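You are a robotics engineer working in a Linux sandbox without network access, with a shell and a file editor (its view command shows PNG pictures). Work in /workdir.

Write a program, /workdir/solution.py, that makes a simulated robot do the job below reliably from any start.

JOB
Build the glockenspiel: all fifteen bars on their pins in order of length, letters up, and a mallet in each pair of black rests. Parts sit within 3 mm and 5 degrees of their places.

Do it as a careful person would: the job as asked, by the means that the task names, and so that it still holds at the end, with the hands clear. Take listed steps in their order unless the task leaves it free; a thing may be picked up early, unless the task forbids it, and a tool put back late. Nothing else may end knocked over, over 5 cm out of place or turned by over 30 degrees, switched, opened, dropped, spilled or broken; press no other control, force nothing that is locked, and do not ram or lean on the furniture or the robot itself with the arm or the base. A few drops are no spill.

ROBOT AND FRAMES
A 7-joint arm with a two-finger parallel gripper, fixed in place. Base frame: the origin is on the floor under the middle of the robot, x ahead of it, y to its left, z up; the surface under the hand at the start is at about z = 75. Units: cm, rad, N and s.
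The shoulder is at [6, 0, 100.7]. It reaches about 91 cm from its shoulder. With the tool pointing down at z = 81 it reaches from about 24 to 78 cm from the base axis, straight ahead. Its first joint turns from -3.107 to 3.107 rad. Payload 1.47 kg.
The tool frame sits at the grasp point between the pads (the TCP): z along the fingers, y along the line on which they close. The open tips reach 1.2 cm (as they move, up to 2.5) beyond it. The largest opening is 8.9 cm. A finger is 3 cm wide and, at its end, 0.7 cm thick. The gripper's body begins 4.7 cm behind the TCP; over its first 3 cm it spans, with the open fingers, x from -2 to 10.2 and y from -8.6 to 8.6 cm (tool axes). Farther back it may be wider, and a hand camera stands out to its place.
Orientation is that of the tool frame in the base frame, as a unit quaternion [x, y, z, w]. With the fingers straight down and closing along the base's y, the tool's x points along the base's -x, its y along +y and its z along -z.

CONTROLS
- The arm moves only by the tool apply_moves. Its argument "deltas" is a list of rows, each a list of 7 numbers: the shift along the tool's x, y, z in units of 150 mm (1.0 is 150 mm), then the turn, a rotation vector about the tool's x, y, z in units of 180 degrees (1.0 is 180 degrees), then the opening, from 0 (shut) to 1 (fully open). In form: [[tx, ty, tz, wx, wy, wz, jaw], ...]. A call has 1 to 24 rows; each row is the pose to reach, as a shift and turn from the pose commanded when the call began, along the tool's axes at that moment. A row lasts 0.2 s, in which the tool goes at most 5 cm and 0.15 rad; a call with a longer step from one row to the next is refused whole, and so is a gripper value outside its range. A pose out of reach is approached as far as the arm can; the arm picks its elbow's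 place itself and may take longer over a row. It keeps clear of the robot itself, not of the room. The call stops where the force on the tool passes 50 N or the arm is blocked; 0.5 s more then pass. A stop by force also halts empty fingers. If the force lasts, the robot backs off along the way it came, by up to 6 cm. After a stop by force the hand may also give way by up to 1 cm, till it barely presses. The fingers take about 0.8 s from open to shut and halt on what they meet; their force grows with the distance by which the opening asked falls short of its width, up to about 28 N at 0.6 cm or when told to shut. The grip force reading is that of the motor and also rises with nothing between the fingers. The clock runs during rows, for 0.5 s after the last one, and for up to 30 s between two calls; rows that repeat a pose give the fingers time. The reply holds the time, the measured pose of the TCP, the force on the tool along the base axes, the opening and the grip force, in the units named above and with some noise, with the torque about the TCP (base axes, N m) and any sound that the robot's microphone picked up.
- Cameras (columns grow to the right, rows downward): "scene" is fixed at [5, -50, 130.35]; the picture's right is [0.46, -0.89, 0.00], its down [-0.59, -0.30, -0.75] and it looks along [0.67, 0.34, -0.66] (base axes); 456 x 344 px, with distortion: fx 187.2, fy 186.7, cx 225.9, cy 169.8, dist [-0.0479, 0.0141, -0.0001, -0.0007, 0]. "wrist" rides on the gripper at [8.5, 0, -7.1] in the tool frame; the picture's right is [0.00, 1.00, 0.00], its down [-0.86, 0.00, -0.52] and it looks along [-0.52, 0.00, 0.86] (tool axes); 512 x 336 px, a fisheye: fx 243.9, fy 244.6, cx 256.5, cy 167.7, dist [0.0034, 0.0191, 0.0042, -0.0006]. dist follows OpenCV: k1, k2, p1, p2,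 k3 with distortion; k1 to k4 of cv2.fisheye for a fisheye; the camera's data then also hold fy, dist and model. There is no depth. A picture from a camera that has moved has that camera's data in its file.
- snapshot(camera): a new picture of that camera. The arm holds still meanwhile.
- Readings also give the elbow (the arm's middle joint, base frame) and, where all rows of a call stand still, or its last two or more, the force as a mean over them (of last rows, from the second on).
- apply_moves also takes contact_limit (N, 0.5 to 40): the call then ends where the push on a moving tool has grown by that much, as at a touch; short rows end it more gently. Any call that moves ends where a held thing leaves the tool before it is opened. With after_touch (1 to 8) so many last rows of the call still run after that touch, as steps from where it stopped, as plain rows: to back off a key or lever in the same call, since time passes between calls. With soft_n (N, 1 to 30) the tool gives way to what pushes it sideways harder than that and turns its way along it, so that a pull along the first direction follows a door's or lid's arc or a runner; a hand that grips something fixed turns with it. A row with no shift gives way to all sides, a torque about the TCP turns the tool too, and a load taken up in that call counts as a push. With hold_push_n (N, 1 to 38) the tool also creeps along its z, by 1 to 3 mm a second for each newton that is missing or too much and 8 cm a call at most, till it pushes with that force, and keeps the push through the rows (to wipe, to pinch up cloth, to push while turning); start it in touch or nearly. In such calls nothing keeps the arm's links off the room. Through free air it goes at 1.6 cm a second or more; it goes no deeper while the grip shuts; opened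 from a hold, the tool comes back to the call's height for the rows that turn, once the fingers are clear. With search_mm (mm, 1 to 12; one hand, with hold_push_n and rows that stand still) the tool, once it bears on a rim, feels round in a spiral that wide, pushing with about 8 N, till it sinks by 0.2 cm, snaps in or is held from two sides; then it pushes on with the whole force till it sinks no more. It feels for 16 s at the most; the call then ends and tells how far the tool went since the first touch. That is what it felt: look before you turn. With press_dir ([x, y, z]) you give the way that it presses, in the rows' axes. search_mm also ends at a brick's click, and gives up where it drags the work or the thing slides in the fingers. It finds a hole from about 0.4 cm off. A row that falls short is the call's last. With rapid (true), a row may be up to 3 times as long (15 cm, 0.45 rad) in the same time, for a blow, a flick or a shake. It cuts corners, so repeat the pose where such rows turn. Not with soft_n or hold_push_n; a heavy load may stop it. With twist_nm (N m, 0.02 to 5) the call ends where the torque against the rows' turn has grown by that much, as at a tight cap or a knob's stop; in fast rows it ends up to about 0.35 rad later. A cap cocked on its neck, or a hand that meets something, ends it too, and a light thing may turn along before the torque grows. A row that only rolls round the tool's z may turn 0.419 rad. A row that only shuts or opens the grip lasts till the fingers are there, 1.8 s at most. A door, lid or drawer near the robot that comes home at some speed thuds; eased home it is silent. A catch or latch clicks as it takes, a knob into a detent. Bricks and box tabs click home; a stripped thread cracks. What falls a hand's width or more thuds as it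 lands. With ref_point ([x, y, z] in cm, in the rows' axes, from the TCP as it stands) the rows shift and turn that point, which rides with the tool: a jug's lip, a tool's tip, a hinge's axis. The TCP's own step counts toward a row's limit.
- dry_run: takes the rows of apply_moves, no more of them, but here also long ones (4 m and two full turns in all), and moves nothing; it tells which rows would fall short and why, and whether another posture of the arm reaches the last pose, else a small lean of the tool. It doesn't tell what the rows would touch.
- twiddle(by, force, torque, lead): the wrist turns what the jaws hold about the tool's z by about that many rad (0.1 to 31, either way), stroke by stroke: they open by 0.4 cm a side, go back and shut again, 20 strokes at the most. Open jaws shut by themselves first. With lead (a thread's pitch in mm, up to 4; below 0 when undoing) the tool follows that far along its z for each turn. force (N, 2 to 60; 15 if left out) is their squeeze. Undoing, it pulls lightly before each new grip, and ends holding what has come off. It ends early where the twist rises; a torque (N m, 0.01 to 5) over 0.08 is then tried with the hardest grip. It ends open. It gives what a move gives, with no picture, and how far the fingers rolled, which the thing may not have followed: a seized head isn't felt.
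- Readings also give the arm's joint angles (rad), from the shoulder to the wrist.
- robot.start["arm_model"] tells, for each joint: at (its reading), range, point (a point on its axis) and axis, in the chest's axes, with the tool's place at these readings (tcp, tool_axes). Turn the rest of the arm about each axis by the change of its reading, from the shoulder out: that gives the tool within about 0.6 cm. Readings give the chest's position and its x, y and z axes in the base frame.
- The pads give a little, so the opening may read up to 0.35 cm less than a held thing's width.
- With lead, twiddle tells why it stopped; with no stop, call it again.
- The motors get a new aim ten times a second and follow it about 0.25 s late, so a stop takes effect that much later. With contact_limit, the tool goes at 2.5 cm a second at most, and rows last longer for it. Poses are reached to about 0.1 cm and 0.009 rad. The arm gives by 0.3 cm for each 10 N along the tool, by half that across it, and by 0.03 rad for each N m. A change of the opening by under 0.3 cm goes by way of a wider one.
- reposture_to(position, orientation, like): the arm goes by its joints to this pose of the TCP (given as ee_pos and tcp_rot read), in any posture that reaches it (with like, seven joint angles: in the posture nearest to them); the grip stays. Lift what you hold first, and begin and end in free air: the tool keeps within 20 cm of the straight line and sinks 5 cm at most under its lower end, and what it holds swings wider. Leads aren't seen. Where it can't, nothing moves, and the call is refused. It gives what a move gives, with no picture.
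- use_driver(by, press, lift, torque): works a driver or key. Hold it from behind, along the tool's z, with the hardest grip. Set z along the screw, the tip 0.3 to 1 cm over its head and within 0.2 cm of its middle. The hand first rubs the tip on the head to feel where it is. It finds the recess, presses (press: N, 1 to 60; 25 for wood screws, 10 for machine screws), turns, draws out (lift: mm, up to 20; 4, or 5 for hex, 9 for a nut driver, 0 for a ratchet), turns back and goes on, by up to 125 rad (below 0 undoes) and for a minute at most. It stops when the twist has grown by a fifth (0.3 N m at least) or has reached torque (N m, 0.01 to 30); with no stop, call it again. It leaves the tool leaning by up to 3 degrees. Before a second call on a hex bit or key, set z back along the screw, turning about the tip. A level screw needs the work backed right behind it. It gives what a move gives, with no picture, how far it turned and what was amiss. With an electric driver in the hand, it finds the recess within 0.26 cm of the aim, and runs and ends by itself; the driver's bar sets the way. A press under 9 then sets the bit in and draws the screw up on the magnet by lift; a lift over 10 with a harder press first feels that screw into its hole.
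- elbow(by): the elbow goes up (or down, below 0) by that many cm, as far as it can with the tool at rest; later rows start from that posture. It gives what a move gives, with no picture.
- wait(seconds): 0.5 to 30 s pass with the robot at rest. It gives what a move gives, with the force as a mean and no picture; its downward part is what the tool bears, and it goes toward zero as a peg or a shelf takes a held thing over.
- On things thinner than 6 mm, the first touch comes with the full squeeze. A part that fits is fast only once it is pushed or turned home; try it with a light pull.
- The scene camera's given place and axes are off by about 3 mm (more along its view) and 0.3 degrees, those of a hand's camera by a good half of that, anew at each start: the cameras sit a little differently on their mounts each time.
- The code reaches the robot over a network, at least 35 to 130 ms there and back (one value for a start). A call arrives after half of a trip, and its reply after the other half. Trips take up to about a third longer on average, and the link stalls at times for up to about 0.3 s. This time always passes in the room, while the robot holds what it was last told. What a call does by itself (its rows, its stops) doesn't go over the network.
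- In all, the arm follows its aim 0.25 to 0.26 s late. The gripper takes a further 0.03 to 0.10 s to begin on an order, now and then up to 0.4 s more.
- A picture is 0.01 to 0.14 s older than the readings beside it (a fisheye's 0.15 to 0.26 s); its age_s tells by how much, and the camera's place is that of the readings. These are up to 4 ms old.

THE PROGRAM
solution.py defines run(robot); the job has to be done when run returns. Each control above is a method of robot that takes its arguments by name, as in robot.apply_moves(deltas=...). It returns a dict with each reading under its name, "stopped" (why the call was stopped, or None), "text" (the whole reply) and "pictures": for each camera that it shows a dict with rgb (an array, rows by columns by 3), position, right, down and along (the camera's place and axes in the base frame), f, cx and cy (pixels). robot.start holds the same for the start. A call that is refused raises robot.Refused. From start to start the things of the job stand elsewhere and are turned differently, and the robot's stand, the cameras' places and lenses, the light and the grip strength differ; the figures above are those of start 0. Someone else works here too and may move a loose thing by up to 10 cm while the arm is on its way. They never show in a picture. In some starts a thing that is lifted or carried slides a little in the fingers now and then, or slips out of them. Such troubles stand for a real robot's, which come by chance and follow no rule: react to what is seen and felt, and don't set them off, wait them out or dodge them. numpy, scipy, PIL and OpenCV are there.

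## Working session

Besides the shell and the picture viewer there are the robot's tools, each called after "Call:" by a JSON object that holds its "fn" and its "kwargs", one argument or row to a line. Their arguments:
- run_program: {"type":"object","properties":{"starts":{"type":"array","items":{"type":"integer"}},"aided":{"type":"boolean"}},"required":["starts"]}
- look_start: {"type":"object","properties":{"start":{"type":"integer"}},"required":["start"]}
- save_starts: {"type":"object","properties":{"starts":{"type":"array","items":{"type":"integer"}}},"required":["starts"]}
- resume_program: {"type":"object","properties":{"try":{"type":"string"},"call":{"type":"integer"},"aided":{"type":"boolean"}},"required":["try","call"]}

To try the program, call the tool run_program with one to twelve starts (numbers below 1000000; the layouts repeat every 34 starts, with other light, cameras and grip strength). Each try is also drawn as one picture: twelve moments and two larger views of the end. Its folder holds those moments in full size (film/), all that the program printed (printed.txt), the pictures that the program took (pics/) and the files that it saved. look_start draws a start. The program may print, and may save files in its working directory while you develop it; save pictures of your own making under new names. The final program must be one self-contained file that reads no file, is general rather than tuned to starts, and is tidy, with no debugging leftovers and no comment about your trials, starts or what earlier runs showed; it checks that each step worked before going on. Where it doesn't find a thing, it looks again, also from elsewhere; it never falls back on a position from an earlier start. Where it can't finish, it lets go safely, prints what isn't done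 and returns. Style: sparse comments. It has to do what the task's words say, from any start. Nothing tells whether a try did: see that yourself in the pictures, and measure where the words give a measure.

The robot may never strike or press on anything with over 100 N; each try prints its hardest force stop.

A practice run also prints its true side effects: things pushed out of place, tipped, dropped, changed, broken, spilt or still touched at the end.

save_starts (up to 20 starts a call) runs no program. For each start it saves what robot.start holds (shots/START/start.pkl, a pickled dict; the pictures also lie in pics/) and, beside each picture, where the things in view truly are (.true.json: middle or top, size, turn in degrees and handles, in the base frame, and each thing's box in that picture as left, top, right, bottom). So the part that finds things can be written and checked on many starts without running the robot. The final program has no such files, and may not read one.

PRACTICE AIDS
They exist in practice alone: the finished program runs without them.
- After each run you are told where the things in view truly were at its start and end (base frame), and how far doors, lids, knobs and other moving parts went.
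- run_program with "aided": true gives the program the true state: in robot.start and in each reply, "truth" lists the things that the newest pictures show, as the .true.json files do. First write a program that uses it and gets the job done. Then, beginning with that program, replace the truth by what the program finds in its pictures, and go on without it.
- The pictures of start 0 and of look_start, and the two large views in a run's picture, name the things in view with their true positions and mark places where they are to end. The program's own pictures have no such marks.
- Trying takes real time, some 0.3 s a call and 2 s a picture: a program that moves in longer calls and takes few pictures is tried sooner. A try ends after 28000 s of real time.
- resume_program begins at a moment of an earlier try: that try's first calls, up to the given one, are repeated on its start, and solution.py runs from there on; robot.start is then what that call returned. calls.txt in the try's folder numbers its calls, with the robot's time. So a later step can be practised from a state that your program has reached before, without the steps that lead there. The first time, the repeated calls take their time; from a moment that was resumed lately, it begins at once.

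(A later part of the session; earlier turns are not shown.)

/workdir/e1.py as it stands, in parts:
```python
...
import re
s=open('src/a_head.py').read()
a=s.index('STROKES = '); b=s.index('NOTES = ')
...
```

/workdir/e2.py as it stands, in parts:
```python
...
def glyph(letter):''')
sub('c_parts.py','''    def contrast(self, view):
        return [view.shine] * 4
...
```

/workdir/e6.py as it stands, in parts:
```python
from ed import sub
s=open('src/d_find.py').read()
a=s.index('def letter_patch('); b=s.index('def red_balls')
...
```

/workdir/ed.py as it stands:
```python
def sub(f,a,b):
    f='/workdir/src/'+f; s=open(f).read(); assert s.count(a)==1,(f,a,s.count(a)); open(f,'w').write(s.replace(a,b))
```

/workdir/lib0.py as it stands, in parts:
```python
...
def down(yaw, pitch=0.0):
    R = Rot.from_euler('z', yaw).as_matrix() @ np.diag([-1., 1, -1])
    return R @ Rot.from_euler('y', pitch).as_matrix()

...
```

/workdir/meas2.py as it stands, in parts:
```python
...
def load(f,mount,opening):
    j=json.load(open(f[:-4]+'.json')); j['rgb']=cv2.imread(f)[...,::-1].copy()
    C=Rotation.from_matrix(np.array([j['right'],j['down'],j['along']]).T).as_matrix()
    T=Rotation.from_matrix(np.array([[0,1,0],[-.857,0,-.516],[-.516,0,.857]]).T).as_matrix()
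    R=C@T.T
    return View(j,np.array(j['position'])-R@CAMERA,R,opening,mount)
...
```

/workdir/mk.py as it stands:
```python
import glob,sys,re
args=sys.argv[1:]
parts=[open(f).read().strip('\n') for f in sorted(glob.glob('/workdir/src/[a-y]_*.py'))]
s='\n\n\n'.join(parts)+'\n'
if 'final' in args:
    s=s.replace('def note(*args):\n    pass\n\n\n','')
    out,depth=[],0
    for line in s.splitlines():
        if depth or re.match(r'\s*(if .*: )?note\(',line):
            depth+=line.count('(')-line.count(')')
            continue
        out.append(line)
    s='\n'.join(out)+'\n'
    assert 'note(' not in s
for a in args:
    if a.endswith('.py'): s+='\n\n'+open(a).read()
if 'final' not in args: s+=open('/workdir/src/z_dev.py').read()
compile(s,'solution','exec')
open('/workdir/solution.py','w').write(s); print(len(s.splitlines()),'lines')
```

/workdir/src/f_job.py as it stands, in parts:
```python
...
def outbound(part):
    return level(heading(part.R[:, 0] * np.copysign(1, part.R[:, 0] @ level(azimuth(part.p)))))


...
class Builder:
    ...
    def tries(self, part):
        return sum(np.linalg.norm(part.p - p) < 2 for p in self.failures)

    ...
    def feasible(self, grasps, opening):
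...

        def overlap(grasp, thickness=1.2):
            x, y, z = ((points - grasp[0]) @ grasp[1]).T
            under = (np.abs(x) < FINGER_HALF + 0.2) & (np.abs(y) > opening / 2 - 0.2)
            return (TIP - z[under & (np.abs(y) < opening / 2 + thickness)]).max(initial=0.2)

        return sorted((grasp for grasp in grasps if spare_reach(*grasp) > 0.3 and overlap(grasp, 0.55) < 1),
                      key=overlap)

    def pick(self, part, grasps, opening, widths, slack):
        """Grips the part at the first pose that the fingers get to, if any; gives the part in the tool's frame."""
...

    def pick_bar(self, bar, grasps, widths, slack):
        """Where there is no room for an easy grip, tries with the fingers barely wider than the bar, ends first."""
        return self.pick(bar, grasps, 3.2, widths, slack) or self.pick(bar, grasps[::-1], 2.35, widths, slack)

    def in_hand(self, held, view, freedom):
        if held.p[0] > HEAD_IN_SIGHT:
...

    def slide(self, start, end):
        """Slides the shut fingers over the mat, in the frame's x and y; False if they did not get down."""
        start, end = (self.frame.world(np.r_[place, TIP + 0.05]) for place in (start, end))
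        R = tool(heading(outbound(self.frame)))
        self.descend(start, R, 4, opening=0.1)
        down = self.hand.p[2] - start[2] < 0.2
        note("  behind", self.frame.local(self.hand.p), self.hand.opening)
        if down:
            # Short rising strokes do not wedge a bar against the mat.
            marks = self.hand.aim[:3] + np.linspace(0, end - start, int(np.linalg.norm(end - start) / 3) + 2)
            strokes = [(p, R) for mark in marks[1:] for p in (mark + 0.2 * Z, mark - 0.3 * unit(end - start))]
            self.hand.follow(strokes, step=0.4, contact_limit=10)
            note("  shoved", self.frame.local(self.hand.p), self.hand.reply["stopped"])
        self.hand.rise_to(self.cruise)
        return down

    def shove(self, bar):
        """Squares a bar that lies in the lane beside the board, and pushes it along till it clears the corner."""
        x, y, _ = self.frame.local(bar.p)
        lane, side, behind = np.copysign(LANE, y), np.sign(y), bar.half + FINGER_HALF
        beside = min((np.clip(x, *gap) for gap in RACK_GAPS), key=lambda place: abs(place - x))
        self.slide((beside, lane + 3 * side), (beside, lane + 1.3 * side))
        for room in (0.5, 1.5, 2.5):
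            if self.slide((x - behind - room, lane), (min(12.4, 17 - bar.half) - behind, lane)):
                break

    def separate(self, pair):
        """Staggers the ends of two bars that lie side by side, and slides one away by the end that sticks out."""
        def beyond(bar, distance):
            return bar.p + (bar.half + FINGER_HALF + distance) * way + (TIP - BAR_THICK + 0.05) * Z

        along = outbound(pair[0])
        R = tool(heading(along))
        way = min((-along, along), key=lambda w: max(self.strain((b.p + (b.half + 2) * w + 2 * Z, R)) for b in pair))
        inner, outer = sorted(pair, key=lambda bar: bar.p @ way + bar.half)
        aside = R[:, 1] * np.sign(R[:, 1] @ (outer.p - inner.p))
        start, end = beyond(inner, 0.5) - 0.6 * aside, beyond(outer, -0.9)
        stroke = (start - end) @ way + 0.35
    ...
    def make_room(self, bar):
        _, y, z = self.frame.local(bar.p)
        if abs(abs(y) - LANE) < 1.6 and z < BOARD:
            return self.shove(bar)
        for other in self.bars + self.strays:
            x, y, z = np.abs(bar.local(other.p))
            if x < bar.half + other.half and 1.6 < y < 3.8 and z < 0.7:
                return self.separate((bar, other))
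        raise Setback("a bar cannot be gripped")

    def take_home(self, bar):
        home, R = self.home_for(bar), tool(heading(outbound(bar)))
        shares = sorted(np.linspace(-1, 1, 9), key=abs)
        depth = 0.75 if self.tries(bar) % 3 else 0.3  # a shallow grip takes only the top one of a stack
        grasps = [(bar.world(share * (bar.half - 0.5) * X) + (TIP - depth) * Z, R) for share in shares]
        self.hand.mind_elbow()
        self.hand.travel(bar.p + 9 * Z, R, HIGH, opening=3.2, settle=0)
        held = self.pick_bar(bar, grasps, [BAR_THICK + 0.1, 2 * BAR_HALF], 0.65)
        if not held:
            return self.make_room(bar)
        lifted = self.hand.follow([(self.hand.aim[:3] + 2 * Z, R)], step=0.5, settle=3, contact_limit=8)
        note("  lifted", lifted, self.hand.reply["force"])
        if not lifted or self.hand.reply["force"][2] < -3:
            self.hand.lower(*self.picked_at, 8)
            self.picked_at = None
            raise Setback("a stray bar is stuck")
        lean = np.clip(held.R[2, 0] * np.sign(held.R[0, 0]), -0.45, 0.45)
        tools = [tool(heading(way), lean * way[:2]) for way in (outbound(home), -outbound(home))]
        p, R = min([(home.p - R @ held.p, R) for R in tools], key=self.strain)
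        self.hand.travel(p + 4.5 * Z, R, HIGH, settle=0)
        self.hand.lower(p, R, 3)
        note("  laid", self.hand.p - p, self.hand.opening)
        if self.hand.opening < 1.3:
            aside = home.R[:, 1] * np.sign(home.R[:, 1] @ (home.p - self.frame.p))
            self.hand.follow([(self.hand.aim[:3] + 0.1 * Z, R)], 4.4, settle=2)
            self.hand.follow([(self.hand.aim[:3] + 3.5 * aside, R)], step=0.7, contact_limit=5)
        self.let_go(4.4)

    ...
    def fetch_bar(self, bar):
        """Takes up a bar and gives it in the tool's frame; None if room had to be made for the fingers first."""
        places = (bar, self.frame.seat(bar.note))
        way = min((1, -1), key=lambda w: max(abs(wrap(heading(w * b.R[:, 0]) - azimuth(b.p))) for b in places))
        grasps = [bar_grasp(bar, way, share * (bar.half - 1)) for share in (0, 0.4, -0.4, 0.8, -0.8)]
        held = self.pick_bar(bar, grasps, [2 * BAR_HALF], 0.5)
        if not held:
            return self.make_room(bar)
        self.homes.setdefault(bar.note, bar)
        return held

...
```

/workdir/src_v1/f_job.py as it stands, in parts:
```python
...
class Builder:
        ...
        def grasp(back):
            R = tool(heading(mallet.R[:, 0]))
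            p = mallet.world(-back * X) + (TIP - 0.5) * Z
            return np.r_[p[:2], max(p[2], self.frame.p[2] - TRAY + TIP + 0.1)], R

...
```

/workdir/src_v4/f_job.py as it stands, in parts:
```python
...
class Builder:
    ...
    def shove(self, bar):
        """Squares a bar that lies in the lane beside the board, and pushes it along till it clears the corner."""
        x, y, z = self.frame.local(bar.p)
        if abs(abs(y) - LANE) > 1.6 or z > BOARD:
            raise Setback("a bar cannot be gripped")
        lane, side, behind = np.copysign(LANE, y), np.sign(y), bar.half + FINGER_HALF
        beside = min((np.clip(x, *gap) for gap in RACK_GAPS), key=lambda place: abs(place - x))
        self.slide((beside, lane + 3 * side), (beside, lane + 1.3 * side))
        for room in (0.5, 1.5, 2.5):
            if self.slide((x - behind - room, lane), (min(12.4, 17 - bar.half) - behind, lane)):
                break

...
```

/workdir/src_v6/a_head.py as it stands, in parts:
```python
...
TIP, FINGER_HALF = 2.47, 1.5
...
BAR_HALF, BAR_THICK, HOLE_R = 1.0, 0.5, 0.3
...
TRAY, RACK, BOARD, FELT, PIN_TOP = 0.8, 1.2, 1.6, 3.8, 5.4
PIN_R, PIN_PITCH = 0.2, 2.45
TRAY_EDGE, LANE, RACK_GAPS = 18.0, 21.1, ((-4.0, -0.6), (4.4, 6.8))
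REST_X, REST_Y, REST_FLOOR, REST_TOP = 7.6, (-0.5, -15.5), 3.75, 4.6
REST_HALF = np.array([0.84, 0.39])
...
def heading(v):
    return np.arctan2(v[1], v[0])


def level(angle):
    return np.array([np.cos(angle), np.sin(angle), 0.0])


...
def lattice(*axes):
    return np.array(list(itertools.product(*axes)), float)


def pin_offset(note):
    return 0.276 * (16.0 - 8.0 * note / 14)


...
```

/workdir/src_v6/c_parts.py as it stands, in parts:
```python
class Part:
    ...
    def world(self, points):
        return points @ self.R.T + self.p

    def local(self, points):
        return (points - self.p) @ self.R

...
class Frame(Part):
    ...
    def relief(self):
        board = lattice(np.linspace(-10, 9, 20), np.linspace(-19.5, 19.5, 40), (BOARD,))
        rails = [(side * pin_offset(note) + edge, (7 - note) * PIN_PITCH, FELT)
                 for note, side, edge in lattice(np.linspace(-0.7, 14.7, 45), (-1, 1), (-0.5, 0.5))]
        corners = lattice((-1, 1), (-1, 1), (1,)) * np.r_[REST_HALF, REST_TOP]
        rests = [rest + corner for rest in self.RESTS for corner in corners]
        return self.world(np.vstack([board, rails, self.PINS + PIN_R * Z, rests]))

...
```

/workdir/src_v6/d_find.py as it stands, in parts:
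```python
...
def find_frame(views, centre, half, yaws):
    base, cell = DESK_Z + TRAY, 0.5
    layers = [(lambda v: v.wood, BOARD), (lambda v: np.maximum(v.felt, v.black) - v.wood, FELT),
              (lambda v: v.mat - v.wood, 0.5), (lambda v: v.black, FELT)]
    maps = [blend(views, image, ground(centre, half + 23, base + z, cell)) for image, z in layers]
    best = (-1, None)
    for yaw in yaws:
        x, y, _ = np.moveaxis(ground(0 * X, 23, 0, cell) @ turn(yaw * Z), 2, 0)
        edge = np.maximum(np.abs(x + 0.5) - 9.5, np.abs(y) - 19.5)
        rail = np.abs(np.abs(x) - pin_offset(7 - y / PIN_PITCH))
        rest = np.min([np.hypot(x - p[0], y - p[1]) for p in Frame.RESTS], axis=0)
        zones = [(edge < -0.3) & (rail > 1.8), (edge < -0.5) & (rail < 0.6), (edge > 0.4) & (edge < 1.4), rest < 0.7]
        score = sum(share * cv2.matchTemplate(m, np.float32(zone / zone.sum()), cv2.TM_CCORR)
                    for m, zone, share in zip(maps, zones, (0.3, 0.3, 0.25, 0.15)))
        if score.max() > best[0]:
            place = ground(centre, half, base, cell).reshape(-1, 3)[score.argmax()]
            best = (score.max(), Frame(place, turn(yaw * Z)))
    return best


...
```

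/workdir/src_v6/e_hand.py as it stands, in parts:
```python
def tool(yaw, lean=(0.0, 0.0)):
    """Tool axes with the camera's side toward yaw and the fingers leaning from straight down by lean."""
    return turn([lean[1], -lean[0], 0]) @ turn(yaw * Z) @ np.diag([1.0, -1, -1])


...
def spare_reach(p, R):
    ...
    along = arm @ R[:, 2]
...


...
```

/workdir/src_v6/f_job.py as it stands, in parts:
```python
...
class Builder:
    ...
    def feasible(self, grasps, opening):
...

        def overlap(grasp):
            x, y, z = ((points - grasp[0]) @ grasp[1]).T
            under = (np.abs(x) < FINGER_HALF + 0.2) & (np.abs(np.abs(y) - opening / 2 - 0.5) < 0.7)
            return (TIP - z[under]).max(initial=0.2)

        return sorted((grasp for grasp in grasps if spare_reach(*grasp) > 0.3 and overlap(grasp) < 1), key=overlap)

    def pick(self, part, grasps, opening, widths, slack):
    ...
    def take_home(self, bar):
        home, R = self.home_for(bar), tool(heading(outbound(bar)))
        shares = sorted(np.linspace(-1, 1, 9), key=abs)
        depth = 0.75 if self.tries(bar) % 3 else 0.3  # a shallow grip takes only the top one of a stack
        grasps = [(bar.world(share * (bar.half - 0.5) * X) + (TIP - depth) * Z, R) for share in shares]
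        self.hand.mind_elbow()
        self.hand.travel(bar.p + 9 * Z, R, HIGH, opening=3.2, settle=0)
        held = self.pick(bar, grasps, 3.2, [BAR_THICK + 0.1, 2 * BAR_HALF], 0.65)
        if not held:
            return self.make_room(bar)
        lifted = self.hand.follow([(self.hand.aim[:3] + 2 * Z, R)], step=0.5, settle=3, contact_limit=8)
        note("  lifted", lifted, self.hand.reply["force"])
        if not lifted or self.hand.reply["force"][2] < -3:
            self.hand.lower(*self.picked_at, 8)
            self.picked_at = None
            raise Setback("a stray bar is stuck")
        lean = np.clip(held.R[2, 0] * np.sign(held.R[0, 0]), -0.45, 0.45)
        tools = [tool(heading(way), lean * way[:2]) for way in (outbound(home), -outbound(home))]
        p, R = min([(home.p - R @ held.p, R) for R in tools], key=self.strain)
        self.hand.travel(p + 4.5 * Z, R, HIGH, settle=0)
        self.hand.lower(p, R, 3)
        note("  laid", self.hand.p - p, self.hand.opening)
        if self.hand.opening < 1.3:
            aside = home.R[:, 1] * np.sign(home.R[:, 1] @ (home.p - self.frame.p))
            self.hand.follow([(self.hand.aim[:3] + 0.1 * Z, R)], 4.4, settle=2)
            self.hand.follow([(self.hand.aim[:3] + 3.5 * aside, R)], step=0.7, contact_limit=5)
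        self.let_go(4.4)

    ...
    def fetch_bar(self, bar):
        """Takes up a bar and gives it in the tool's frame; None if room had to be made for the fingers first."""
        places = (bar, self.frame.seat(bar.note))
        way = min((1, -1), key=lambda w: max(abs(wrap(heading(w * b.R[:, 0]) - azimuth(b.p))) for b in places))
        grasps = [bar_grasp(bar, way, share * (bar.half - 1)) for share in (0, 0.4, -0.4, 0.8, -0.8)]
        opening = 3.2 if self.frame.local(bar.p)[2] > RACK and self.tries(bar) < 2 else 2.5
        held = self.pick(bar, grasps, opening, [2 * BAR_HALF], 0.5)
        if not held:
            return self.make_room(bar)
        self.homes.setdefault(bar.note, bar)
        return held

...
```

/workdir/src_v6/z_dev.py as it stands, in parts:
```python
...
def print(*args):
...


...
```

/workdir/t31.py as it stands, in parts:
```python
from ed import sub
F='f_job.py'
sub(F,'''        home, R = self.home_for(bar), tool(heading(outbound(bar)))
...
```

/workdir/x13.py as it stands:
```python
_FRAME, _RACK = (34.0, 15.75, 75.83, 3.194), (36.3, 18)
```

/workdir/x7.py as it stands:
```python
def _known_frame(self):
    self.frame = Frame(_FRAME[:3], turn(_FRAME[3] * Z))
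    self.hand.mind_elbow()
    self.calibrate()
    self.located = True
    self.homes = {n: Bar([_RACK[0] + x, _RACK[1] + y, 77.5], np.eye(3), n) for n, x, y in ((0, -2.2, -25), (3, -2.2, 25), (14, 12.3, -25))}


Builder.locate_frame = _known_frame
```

```bash
cd /workdir && python - <<'EOF'
from ed import sub
F='f_job.py'
sub(F,'''    def slide(self, start, end):
        """Slides the shut fingers over the mat, in the frame's x and y; False if they did not get down."""
        start, end = (self.frame.world(np.r_[place, TIP + 0.05]) for place in (start, end))
        R = tool(heading(outbound(self.frame)))
''','''    def slide(self, start, end, along):
        """Slides the shut fingers between two places in the frame's axes; False if they did not get down."""
        start, end = (self.frame.world(place + (TIP + 0.05) * Z) for place in (start, end))
        R = tool(heading(along))
''')
sub(F,'''        x, y, _ = self.frame.local(bar.p)
        lane, side, behind = np.copysign(LANE, y), np.sign(y), bar.half + FINGER_HALF
        beside = min((np.clip(x, *gap) for gap in RACK_GAPS), key=lambda place: abs(place - x))
        self.slide((beside, lane + 3 * side), (beside, lane + 1.3 * side))
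        for room in (0.5, 1.5, 2.5):
            if self.slide((x - behind - room, lane), (min(12.4, 17 - bar.half) - behind, lane)):
                break
''','''        x, y, _ = self.frame.local(bar.p)
        side, behind, along = np.sign(y), bar.half + FINGER_HALF, outbound(self.frame)
        beside = min((np.clip(x, *gap) for gap in RACK_GAPS), key=lambda place: abs(place - x))
        self.slide((beside, side * (LANE + 3), 0), (beside, side * (LANE + 1.3), 0), along)
        end = (min(12.4, 17 - bar.half) - behind, side * LANE, 0)
        for room in (0.5, 1.5, 2.5):
            if self.slide((x - behind - room, side * LANE, 0), end, along):
                break

    def dislodge(self, bar):
        """Pushes a bar that lies between the rails up its own slope or, if it is level, to where the rails part."""
        axis = bar.R[:, 0] @ self.frame.R
        axis *= np.sign(axis[2] if abs(axis[2]) > 0.08 else axis[1])
        way, rear = level(heading(axis)), self.frame.local(bar.p) - bar.half * axis
        rear = np.r_[rear[:2], BOARD] - FINGER_HALF * way
        for room in (0.8, 1.8, 2.8):
            if self.slide(rear - room * way, rear + 4 * way, outbound(bar)):
                break
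''')
sub(F,'''        _, y, z = self.frame.local(bar.p)
        if abs(abs(y) - LANE) < 1.6 and z < BOARD:
            return self.shove(bar)
''','''        x, y, z = self.frame.local(bar.p)
        if abs(abs(y) - LANE) < 1.6 and z < BOARD:
            return self.shove(bar)
        if abs(x) < 3.5 and abs(y) < 17 and z < FELT + 0.3 and abs(bar.R[:, 0] @ self.frame.R[:, 1]) > 0.8:
            return self.dislodge(bar)
''')
EOF
cat > x14.py <<'EOF'
_sv = Builder.survey
_n = [0]
def _survey(self, k):
    _sv(self, k)
    _n[0] += 1
    if _n[0] > _MAX or (_n[0] > 1 and not self.strays and _STOP(self)):
        raise SystemExit
Builder.survey = _survey
_r0 = run
def run(robot):
    try:
        _r0(robot)
    except SystemExit:
        pass
EOF
echo "_FRAME, _RACK, _MAX, _STOP = (34.0, 15.75, 75.83, 3.194), (36.3, 18), 5, lambda b: True" > x13.py; python mk.py x7.py x13.py x14.py
```

```text
1482 lines
```

Call:
{"fn": "resume_program", "kwargs": {
  "try": "042_start9",
  "call": 82
}}

```text
start 9: the program ran to its end; ended at 336 s after 123 calls; force stops 0; side effects: none; picture: runs/049_start9/film.png
truly, at the start (base frame, cm): glockenspiel frame middle [34.5, 15.8, 78.5], turned 93.0 degrees; chime bar middle [34.1, -7.0, 77.2], turned -93.0 degrees; chime bar middle [34.1, 53.2, 77.2], turned -88.0 degrees; chime bar middle [34.1, -22.3, 77.2], turned -90.0 degrees; chime bar middle [34.1, 43.0, 77.2], turned -92.0 degrees; chime bar middle [34.1, -12.1, 77.2], turned -87.0 degrees; chime bar middle [34.1, 58.3, 77.2], turned -89.0 degrees; chime bar middle [34.1, -17.2, 77.2], turned -91.0 degrees; chime bar middle [34.1, 48.1, 77.2], turned -93.0 degrees; chime bar middle [48.6, -17.2, 77.2], turned -88.0 degrees; chime bar middle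 [48.6, 58.3, 77.2], turned -90.0 degrees; chime bar middle [48.6, -12.1, 77.2], turned -92.0 degrees; chime bar middle [48.6, 43.0, 77.2], turned -87.0 degrees; chime bar middle [48.6, -22.3, 77.2], turned -89.0 degrees; chime bar middle [48.6, 53.2, 77.2], turned -91.0 degrees; chime bar middle [48.6, -7.0, 77.2], turned -93.0 degrees
truly, at the end (base frame, cm): glockenspiel frame middle [34.6, 15.8, 78.5], turned 93.0 degrees; chime bar middle [35.0, -1.3, 79.8], turned 92.0 degrees; chime bar middle [34.1, 53.2, 77.2], turned -88.0 degrees; chime bar middle [34.1, -22.3, 77.2], turned -90.0 degrees; chime bar middle [34.1, 43.0, 77.2], turned 90.0 degrees; chime bar middle [34.1, -12.1, 77.2], turned -87.0 degrees; chime bar middle [34.1, 58.3, 77.2], turned -89.0 degrees; chime bar middle [34.1, -17.2, 77.2], turned -91.0 degrees; chime bar middle [34.1, 48.1, 77.2], turned -93.0 degrees; chime bar middle [48.6, -17.2, 77.2], turned -88.0 degrees; chime bar middle [48.6, 58.3, 77.2], turned -90.0 degrees; chime bar middle [48.6, -12.1, 77.2], turned -92.0 degrees; chime bar middle [48.6, 43.0, 77.2], turned -87.0 degrees; chime bar middle [48.6, -22.3, 77.2], turned -89.0 degrees; chime bar middle [48.6, 53.2, 77.2], turned -91.0 degrees; chime bar middle [33.2, 33.0, 79.8], turned 93.0 degrees
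```

```bash
cd /workdir && awk '$1>=20' runs/049_start9/notes.txt | grep -E "!!|strays|touched|behind|shoved|laid|gripped" | sed -E 's/array//g; s/ +/ /g; s/([0-9]\.[0-9])[0-9]+/\1/g' | cut -c1-70 | tr '\n' ';'; grep -E " survey" runs/042_start26/notes.txt | tail -3 | cut -c1-30; echo "_FRAME, _RACK, _MAX, _STOP = (36.35, 28.0, 75.8, 0), (36.3, 28), 6, lambda b: False" > x13.py; python mk.py x7.py x13.py x14.py
```

```text
 26 strays [(([-0.6, -9.5, 3.3]), 12.8, ([0.1, 0. , 0.9]))]; 29 touched [0.0 0.0 1.9] [-1.1, 0.3, -0.1]; 31 touched [-0.0 0.1 2.1] [-0.1, -0.4, 0.5]; 33 touched [-0.0 0.0 2.2] [-0.9, -0.1, 0.4]; 35 touched [-0.0 0.0 2.5] [-0.5, -0.2, 1.0]; 37 behind [-1.0 -1.0 5.1] 0.2; 40 behind [-1.1 0.0 5.1] 0.2; 43 behind [-1.2 1.0 5.1] 0.2; 61 strays [(([-0.6, -9.6 , 3.4]), 13.0, ([-0.2 , -0. , 0.9])), (([ -0; 64 touched [ 0.1 -0.1 1.5] [-0.6, -0.9, 1.1]; 66 touched [-0.0 0.0 1.8] [-1.6, 0.0, -0.1]; 68 touched [-0.0 0.0 2.0] [0.4, 0.0, 0.0]; 70 touched [-0.0 0.0 2.4 ] [0.4, 0.4, -0.3]; 72 behind [-1.1 -0.9 5.1] 0.2; 75 behind [-1.1 0.0 5.1] 0.2; 78 behind [-1.1 1.0 4.1] 0.2; 80 shoved [-0.7 -5.6 4.2] None; 98 strays [(([ -0.2, -13.9, 4.0]), 13.8, ([0.3 , 0.0, 0.9])), (([ -0.; 104 gripped 2.0 [ 0.0 -0.0 0.0]; 107 laid [ 0.0 -0.0 0.0] 2.0; 922 survey [36.41 28.08 75.73
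 942 survey [36.4  28.07 75.73
 960 survey [36.39 28.05 75.73
1482 lines
```

```bash
cd /workdir && python - <<'EOF'
from ed import sub
F='f_job.py'
sub(F,'''        axis = bar.R[:, 0] @ self.frame.R
        axis *= np.sign(axis[2] if abs(axis[2]) > 0.08 else axis[1])
        way, rear = level(heading(axis)), self.frame.local(bar.p) - bar.half * axis
        rear = np.r_[rear[:2], BOARD] - FINGER_HALF * way
        for room in (0.8, 1.8, 2.8):
            if self.slide(rear - room * way, rear + 4 * way, outbound(bar)):
                break
''','''        def behind(distance):
            x, y, _ = self.frame.local(bar.p) - (bar.half + FINGER_HALF + distance) * axis
            play = max(pin_offset(7 - y / PIN_PITCH) - 2.6, 0)
            return np.clip(x, -play, play), y, BOARD

        axis = bar.R[:, 0] @ self.frame.R
        axis *= np.sign(axis[2] if abs(axis[2]) > 0.08 else axis[1])
        for room in (0.8, 1.8, 2.8):
            if self.slide(behind(room), behind(-4), outbound(bar)):
                break
''')
EOF
python mk.py x7.py x13.py x14.py
```

```text
1485 lines
```

Call:
{"fn": "resume_program", "kwargs": {
  "try": "042_start26",
  "call": 942
}}

```text
start 26: the program ran to its end; ended at 1730 s after 209 calls; force stops 0; side effects: none; picture: runs/050_start26/film.png
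truly, at the start (base frame, cm): glockenspiel frame middle [35.8, 28.0, 78.5], turned -90.0 degrees; chime bar middle [34.1, 3.0, 77.2], turned -93.0 degrees; chime bar middle [34.1, 63.2, 77.2], turned -88.0 degrees; chime bar middle [34.1, -12.3, 77.2], turned -90.0 degrees; chime bar middle [34.1, 53.0, 77.2], turned -92.0 degrees; chime bar middle [34.1, -2.1, 77.2], turned -87.0 degrees; chime bar middle [34.1, 68.3, 77.2], turned -89.0 degrees; chime bar middle [34.1, -7.2, 77.2], turned -91.0 degrees; chime bar middle [34.1, 58.1, 77.2], turned -93.0 degrees; chime bar middle [48.6, -7.2, 77.2], turned -88.0 degrees; chime bar middle [48.6, 68.3, 77.2], turned -90.0 degrees; chime bar middle [48.6, -2.1, 77.2], turned -92.0 degrees; chime bar middle [48.6, 53.0, 77.2], turned -87.0 degrees; chime bar middle [48.6, -12.3, 77.2], turned -89.0 degrees; chime bar middle [48.6, 63.2, 77.2], turned -91.0 degrees; chime bar middle [48.6, 3.0, 77.2], turned -93.0 degrees
truly, at the end (base frame, cm): glockenspiel frame middle [35.8, 28.0, 78.5], turned -90.0 degrees; chime bar middle [36.3, 45.1, 79.8], turned -90.0 degrees; chime bar middle [36.3, 42.7, 79.8], turned -90.0 degrees; chime bar middle [36.3, 40.2, 79.8], turned -90.0 degrees; chime bar middle [36.4, 37.8, 79.8], turned -91.0 degrees; chime bar middle [36.3, 35.3, 79.8], turned -90.0 degrees; chime bar middle [36.3, 32.9, 79.8], turned -89.0 degrees; chime bar middle [36.2, 30.4, 79.8], turned -91.0 degrees; chime bar middle [36.2, 28.0, 79.8], turned -91.0 degrees; chime bar middle [36.3, 25.5, 79.8], turned -91.0 degrees; chime bar middle [36.3, 23.1, 79.8], turned -90.0 degrees; chime bar middle [36.4, 20.6, 79.8], turned -90.0 degrees; chime bar middle [47.2, 34.2, 76.0], turned 0.0 degrees; chime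 bar middle [36.3, 15.7, 79.8], turned -90.0 degrees; chime bar middle [36.3, 13.3, 79.8], turned -91.0 degrees; chime bar middle [36.2, 10.9, 79.8], turned -90.0 degrees
Setback: a bar cannot be gripped
Setback: a bar cannot be gripped
Setback: the grip missed
Setback: a bar cannot be gripped
Setback: a bar cannot be gripped
Setback: the grip missed
```

```bash
cd /workdir; awk '$1>=20 && $1<=110' runs/050_start26/notes.txt | grep -E "!!|strays|touched|behind|shoved|laid|gripped| bar " | sed -E 's/array//g; s/ +/ /g; s/([0-9]\.[0-9][0-9])[0-9]+/\1/g' | cut -c1-60 | tr '\n' ';'; python - <<'EOF'
import pickle,numpy as np
L=pickle.load(open('/workdir/runs/050_start26/log.pkl','rb'))
for i in range(28,46):
    if L[i][0]=='apply_moves' and L[i][2]['stopped']: print(i,L[i][2]['ee_pos'],L[i][2]['opening'])
EOF
```

```text
 39 bar 11.00 0 [47.31 34.33 76.42] 1.57 [1. 1. 1. 0.88] 145; 41 touched [0. 0.01 0.89] [-0.5, 0.2, 0.5]; 43 touched [-0.03 0.04 2.27] [0.1, 1.2, 1.8]; 45 touched [0.01 0.01 0.89] [0.3, -0.3, 0.3]; 47 touched [ 0.18 -0.08 2.05] [2.5, -0.1, 0.1]; 49 touched [-0.05 -0. 2.27] [0.8, -1.3, 1.2]; 49 !! Setback: a bar cannot be gripped; 71 bar 11.00 0 [47.28 34.31 76.35] 1.58 [1. 1. 1. 0.96] 150; 73 touched [ 0.05 -0. 0.97] [0.4, 0.6, -0.5]; 75 touched [ 0.35 -0.02 1.65] [2.6, -0.1, -2.9]; 77 touched [0.37 0.08 0.97] [0.2, -0.1, 0.6]; 79 touched [0.38 0.05 1.54] [-0.4, -0.5, 1.1]; 81 touched [0.37 0.07 1.44] [1.2, -0.5, 0.5]; 81 !! Setback: a bar cannot be gripped; 99 strays [(([10.89, 6.28, 0.53]), 9.32, ([0. , 0.05, 1. ]); 104 touched [0.02 0.02 0.56] [-0.3, -0.7, 0.1]; 106 gripped 0.00 [0.01 0.04 0.67]; 106 !! Setback: the grip missed;41 [47.32, 31.45, 79.03] 2.31
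43 [47.27, 37.27, 80.41] 2.31
45 [47.32, 32.9, 79.03] 2.31
```

```bash
cd /workdir && python - <<'EOF'
from ed import sub
F='f_job.py'
sub(F,'''        def overlap(grasp, thickness=1.2):
            x, y, z = ((points - grasp[0]) @ grasp[1]).T
            under = (np.abs(x) < FINGER_HALF + 0.2) & (np.abs(y) > opening / 2 - 0.2)
            return (TIP - z[under & (np.abs(y) < opening / 2 + thickness)]).max(initial=0.2)

        return sorted((grasp for grasp in grasps if spare_reach(*grasp) > 0.3 and overlap(grasp, 0.55) < 1),
                      key=overlap)
''','''        def overlap(grasp):
            x, y, z = ((points - grasp[0]) @ grasp[1]).T
            under = (np.abs(x) < FINGER_HALF + 0.2) & (np.abs(np.abs(y) - opening / 2 - 0.5) < 0.7)
            return (TIP - z[under]).max(initial=0.2)

        return sorted((grasp for grasp in grasps if spare_reach(*grasp) > 0.3 and overlap(grasp) < 1), key=overlap)
''')
sub(F,'''    def pick_bar(self, bar, grasps, widths, slack):
        """Where there is no room for an easy grip, tries with the fingers barely wider than the bar, ends first."""
        return self.pick(bar, grasps, 3.2, widths, slack) or self.pick(bar, grasps[::-1], 2.35, widths, slack)

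''','')
sub(F,"held = self.pick_bar(bar, grasps, [BAR_THICK + 0.1, 2 * BAR_HALF], 0.65)","held = self.pick(bar, grasps, 3.2, [BAR_THICK + 0.1, 2 * BAR_HALF], 0.65)")
sub(F,'''        held = self.pick_bar(bar, grasps, [2 * BAR_HALF], 0.5)
''','''        opening = 3.2 if self.frame.local(bar.p)[2] > RACK and self.tries(bar) < 2 else 2.5
        held = self.pick(bar, grasps, opening, [2 * BAR_HALF], 0.5)
''')
sub(F,'''    def shove(self, bar):
        """Squares a bar that lies in the lane beside the board, and pushes it along till it clears the corner."""''',
'''    def shove_from_end(self, bar):
        """Squares a bar that lies between the board and a rack, and pushes it along till it clears the corner."""''')
sub(F,'''    def dislodge(self, bar):''','''    def shove_from_side(self, bar):
        """Pushes a bar along the board's far side to the corner, and swings the end that sticks out there away."""
        x, y, _ = self.frame.local(bar.p)
        side, out, behind = np.sign(y), np.sign(x), bar.half + FINGER_HALF
        track, corner = BOARD_X + out * (BOARD_HALF[0] + 1.7), side * (LANE + 1.2 - bar.half - behind)
        if any(self.slide((track, y - side * (behind + room), 0), (track, corner, 0), outbound(bar))
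               for room in (0.5, 1.5, 2.5)):
            self.slide((track - 3.7 * out, side * LANE, 0), (track, side * LANE, 0), outbound(self.frame))

    def dislodge(self, bar):''')
sub(F,'''        if abs(abs(y) - LANE) < 1.6 and z < BOARD:
            return self.shove(bar)
        if abs(x) < 3.5 and abs(y) < 17 and z < FELT + 0.3 and abs(bar.R[:, 0] @ self.frame.R[:, 1]) > 0.8:
            return self.dislodge(bar)
''','''        lengthwise = abs(bar.R[:, 0] @ self.frame.R[:, 1]) > 0.8 and abs(y) < BOARD_HALF[1] - 1
        if abs(abs(y) - LANE) < 1.6 and z < BOARD:
            return self.shove_from_end(bar)
        if lengthwise and z < BOARD and 0 < (bar.p - self.frame.p) @ self.outward < BOARD_HALF[0] + 3.5:
            return self.shove_from_side(bar)
        if lengthwise and z < FELT + 0.3 and abs(x) < 3.5:
            return self.dislodge(bar)
''')
sub('a_head.py','''PIN_R, PIN_PITCH = 0.2, 2.45
''','''PIN_R, PIN_PITCH = 0.2, 2.45
BOARD_X, BOARD_HALF = -0.5, (9.5, 19.5)
''')
sub('d_find.py','edge = np.maximum(np.abs(x + 0.5) - 9.5, np.abs(y) - 19.5)','edge = np.maximum(np.abs(x - BOARD_X) - BOARD_HALF[0], np.abs(y) - BOARD_HALF[1])')
sub('c_parts.py','board = lattice(np.linspace(-10, 9, 20), np.linspace(-19.5, 19.5, 40), (BOARD,))','board = lattice(*(np.arange(-half, half + 0.5) for half in BOARD_HALF), (BOARD,)) + BOARD_X * X')
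EOF
python mk.py x7.py x13.py x14.py
```

```text
1494 lines
```

Call:
{"fn": "resume_program", "kwargs": {
  "try": "042_start26",
  "call": 942
}}

```text
start 26: the program ran to its end; ended at 1738 s after 204 calls; force stops 0; side effects: none; picture: runs/051_start26/film.png
truly, at the start (base frame, cm): glockenspiel frame middle [35.8, 28.0, 78.5], turned -90.0 degrees; chime bar middle [34.1, 3.0, 77.2], turned -93.0 degrees; chime bar middle [34.1, 63.2, 77.2], turned -88.0 degrees; chime bar middle [34.1, -12.3, 77.2], turned -90.0 degrees; chime bar middle [34.1, 53.0, 77.2], turned -92.0 degrees; chime bar middle [34.1, -2.1, 77.2], turned -87.0 degrees; chime bar middle [34.1, 68.3, 77.2], turned -89.0 degrees; chime bar middle [34.1, -7.2, 77.2], turned -91.0 degrees; chime bar middle [34.1, 58.1, 77.2], turned -93.0 degrees; chime bar middle [48.6, -7.2, 77.2], turned -88.0 degrees; chime bar middle [48.6, 68.3, 77.2], turned -90.0 degrees; chime bar middle [48.6, -2.1, 77.2], turned -92.0 degrees; chime bar middle [48.6, 53.0, 77.2], turned -87.0 degrees; chime bar middle [48.6, -12.3, 77.2], turned -89.0 degrees; chime bar middle [48.6, 63.2, 77.2], turned -91.0 degrees; chime bar middle [48.6, 3.0, 77.2], turned -93.0 degrees
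truly, at the end (base frame, cm): glockenspiel frame middle [35.8, 28.0, 78.5], turned -90.0 degrees; chime bar middle [36.3, 45.1, 79.8], turned -90.0 degrees; chime bar middle [36.3, 42.7, 79.8], turned -90.0 degrees; chime bar middle [36.3, 40.2, 79.8], turned -90.0 degrees; chime bar middle [36.4, 37.8, 79.8], turned -91.0 degrees; chime bar middle [36.3, 35.4, 79.8], turned -90.0 degrees; chime bar middle [36.3, 32.9, 79.8], turned -89.0 degrees; chime bar middle [36.2, 30.5, 79.8], turned -91.0 degrees; chime bar middle [36.2, 28.0, 79.8], turned -91.0 degrees; chime bar middle [36.3, 25.5, 79.8], turned -91.0 degrees; chime bar middle [36.3, 23.1, 79.8], turned -90.0 degrees; chime bar middle [36.4, 20.6, 79.8], turned -90.0 degrees; chime bar middle [47.2, 40.6, 76.0], turned 0.0 degrees; chime bar middle [36.3, 15.7, 79.8], turned -90.0 degrees; chime bar middle [36.3, 13.3, 79.8], turned -91.0 degrees; chime bar middle [36.2, 10.9, 79.8], turned -90.0 degrees
```

```bash
cd /workdir; awk '$1>=20' runs/051_start26/notes.txt | grep -E "!!|strays|touched|behind|shoved|laid|gripped| bar " | sed -E 's/array//g; s/ +/ /g; s/([0-9]\.[0-9][0-9])[0-9]+/\1/g; s/stopped in row ([0-9]+).*/STOP\1/' | cut -c1-45 | tr '\n' ';'; python - <<'EOF'
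import pickle,numpy as np
L=pickle.load(open('/workdir/runs/051_start26/log.pkl','rb'))
n=0
for i in range(28,len(L)):
    if L[i][0]=='apply_moves' and L[i][2]['stopped'] and L[i][1].get('contact_limit')==10 and n<3: n+=1; print(i,L[i][2]['text'][:700]); print(np.round(np.array(L[i][1]['deltas'])[:8,:3]*15,2).tolist())
EOF
```

```text
 39 bar 11.00 0 [47.29 34.36 76.35] 1.57 [1. ; 41 behind [10.69 -0.23 2.54] 0.26; 43 shoved [10.7 6.28 2.61] STOP3; 46 behind [ 7.01 20.93 3.24] 0.28; 68 bar 11.00 0 [47.33 40.62 76.42] 1.57 [1. ; 70 behind [10.66 5.92 2.52] 0.24; 71 shoved [10.66 6.23 2.52] STOP4; 74 behind [ 7.03 21.1 2.55] 0.24; 75 shoved [10.43 21.08 2.51] None; 97 bar 11.00 0 [47.37 40.61 76.45] 1.57 [1. ; 99 behind [10.75 5.86 2.51] 0.17; 100 shoved [10.69 6.25 2.53] STOP4; 103 behind [ 6.96 21.1 2.56] 0.17; 104 shoved [10.41 21.12 2.56] None; 122 strays [(([10.9 , 12.58, 0.57]), 9.32, (; 125 behind [10.69 5.98 2.52] 0.18; 126 shoved [10.8 6.27 2.53] STOP4; 129 behind [ 7. 21.03 2.53] 0.18; 130 shoved [10.49 21.01 2.53] None; 150 bar 11.00 0 [47.32 40.65 76.38] 1.57 [1.; 152 behind [10.73 5.89 2.51] 0.25; 153 shoved [10.74 6.25 2.54] STOP4; 156 behind [ 7. 21.03 2.54] 0.24; 157 shoved [10.38 21.16 2.5 ] None; 179 bar 11.00 0 [47.31 40.63 76.39] 1.57 [1.; 181 behind [10.66 5.99 2.53] 0.15; 182 shoved [10.72 6.27 2.56] STOP4; 185 behind [ 6.95 21.11 2.52] 0.15; 186 shoved [10.34 21.14 2.51] None; 204 strays [(([10.89, 12.6 , 0.62]), 9.4, ([;43 t: 1461.7
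ee_pos: [47.15, 34.34, 78.37]
tcp_rot: [0.708, 0.706, -0.004, 0.004]
force: [-0.5, -1.5, 0.8]
torque: [-0.01, 0.0, 0.01]
opening: 0.26
finger_force: 0.2
joint angles: [0.005, 0.637, 0.761, 1.93, -0.606, 0.826, -0.466]
elbow: [26.5, 3.99, 122.18]
joints allow a turn about the tool's z of: [4.538, -2.793]
chest position: [-0.01, 0.01, 100.7]
chest axes: [[1.0, 0.0, 0.0], [0.0, 1.0, 0.0], [0.0, 0.0, 1.0]]
stopped in row 3: the force on the tool changed by as much as was asked; the commanded pose now lies on the row's line, as far along as the tool got
[[0.36, 0.0, -0.02], [0.73, 0.0, -0.04], [1.09, 0.0, -0.07], [1.45, 0.01, -0.09], [1.82, 0.01, -0.11], [2.18, 0.01, -0.13], [1.88, 0.01, 0.07], [2.24, 0.01, 0.04]]
71 t: 1507.5
ee_pos: [47.11, 34.31, 78.28]
tcp_rot: [0.709, 0.705, -0.003, 0.001]
force: [-0.3, 0.3, 0.9]
torque: [-0.01, 0.05, -0.02]
opening: 0.24
finger_force: 0.0
joint angles: [0.304, 0.52, 0.419, 1.957, -0.311, 0.731, -0.658]
elbow: [23.18, 7.68, 123.31]
joints allow a turn about the tool's z of: [4.538, -2.793]
chest position: [-0.01, 0.01, 100.7]
chest axes: [[1.0, 0.0, 0.0], [0.0, 1.0, 0.0], [0.0, 0.0, 1.0]]
stopped in row 4: the force on the tool changed by as much as was asked; the commanded pose now lies on the row's line, as far along as the tool got
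[[0.35, 0.0, -0.03], [0.7, 0.0, -0.05], [1.06, 0.0, -0.08], [1.41, 0.0, -0.1], [1.76, 0.0, -0.12], [2.11, 0.0, -0.15], [2.47, 0.0, -0.17], [2.82, 0.01, -0.2]]
100 t: 1560.2
ee_pos: [47.13, 34.33, 78.29]
tcp_rot: [0.707, 0.708, 0.0, 0.001]
force: [-0.8, -0.1, 1.0]
torque: [0.01, -0.02, -0.01]
opening: 0.17
finger_force: 0.0
joint angles: [0.337, 0.51, 0.382, 1.965, -0.283, 0.717, -0.682]
elbow: [22.74, 8.0, 123.81]
joints allow a turn about the tool's z of: [4.538, -2.793]
chest position: [-0.01, 0.01, 100.7]
chest axes: [[1.0, 0.0, 0.0], [0.0, 1.0, 0.0], [0.0, 0.0, 1.0]]
stopped in row 4: the force on the tool changed by as much as was asked; the commanded pose now lies on the row's line, as far along as the tool got
[[0.35, 0.0, -0.03], [0.71, 0.0, -0.05], [1.06, 0.0, -0.08], [1.41, 0.01, -0.1], [1.77, 0.01, -0.12], [2.12, 0.01, -0.15], [2.47, 0.01, -0.17], [2.83, 0.01, -0.2]]
```

```bash
cd /workdir && ls && wc -l src/*.py && cat mk.py && diff -rq src src_v6
```

```text
cam0.py
dev.py
e1.py
e2.py
e3.py
e4.py
e5.py
e6.py
ed.py
ends.py
ev.sh
ev2.sh
final_v4.py.txt
fit0.py
geo.pkl
geo2.pkl
insp.pkl
lib0.py
lib1.py
mean.pkl
meas.py
meas2.py
mk.py
nt.sh
paths.pkl
pics
rep.py
runs
shots
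show.py
solution.py
src
src_v1
src_v2
src_v3
src_v4
src_v5
src_v6
start0
surv015.pkl
sv.py
t1.py
t10.py
t11.py
t12.py
t13.py
t14.py
t15.py
t16.py
t17.py
t18.py
t19.py
t2.py
t20.py
t21.py
t22.py
t23.py
t24.py
t25.py
t26.py
t27.py
t28.py
t3.py
t30.py
t31.py
t32.py
t4.py
t5.py
t6.py
t7.py
t8.py
t9.py
v
x1.py
x10.py
x12.py
x13.py
x14.py
x2.py
x3.py
x4.py
x5.py
x6.py
x7.py
x8.py
x9.py
   78 src/a_head.py
  103 src/b_view.py
  179 src/c_parts.py
  249 src/d_find.py
  146 src/e_hand.py
  660 src/f_job.py
   50 src/z_dev.py
 1465 total
import glob,sys,re
args=sys.argv[1:]
parts=[open(f).read().strip('\n') for f in sorted(glob.glob('/workdir/src/[a-y]_*.py'))]
s='\n\n\n'.join(parts)+'\n'
if 'final' in args:
    s=s.replace('def note(*args):\n    pass\n\n\n','')
    out,depth=[],0
    for line in s.splitlines():
        if depth or re.match(r'\s*(if .*: )?note\(',line):
            depth+=line.count('(')-line.count(')')
            continue
        out.append(line)
    s='\n'.join(out)+'\n'
    assert 'note(' not in s
for a in args:
    if a.endswith('.py'): s+='\n\n'+open(a).read()
if 'final' not in args: s+=open('/workdir/src/z_dev.py').read()
compile(s,'solution','exec')
open('/workdir/solution.py','w').write(s); print(len(s.splitlines()),'lines')
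Files src/a_head.py and src_v6/a_head.py differ
Files src/c_parts.py and src_v6/c_parts.py differ
Files src/d_find.py and src_v6/d_find.py differ
Files src/f_job.py and src_v6/f_job.py differ
```

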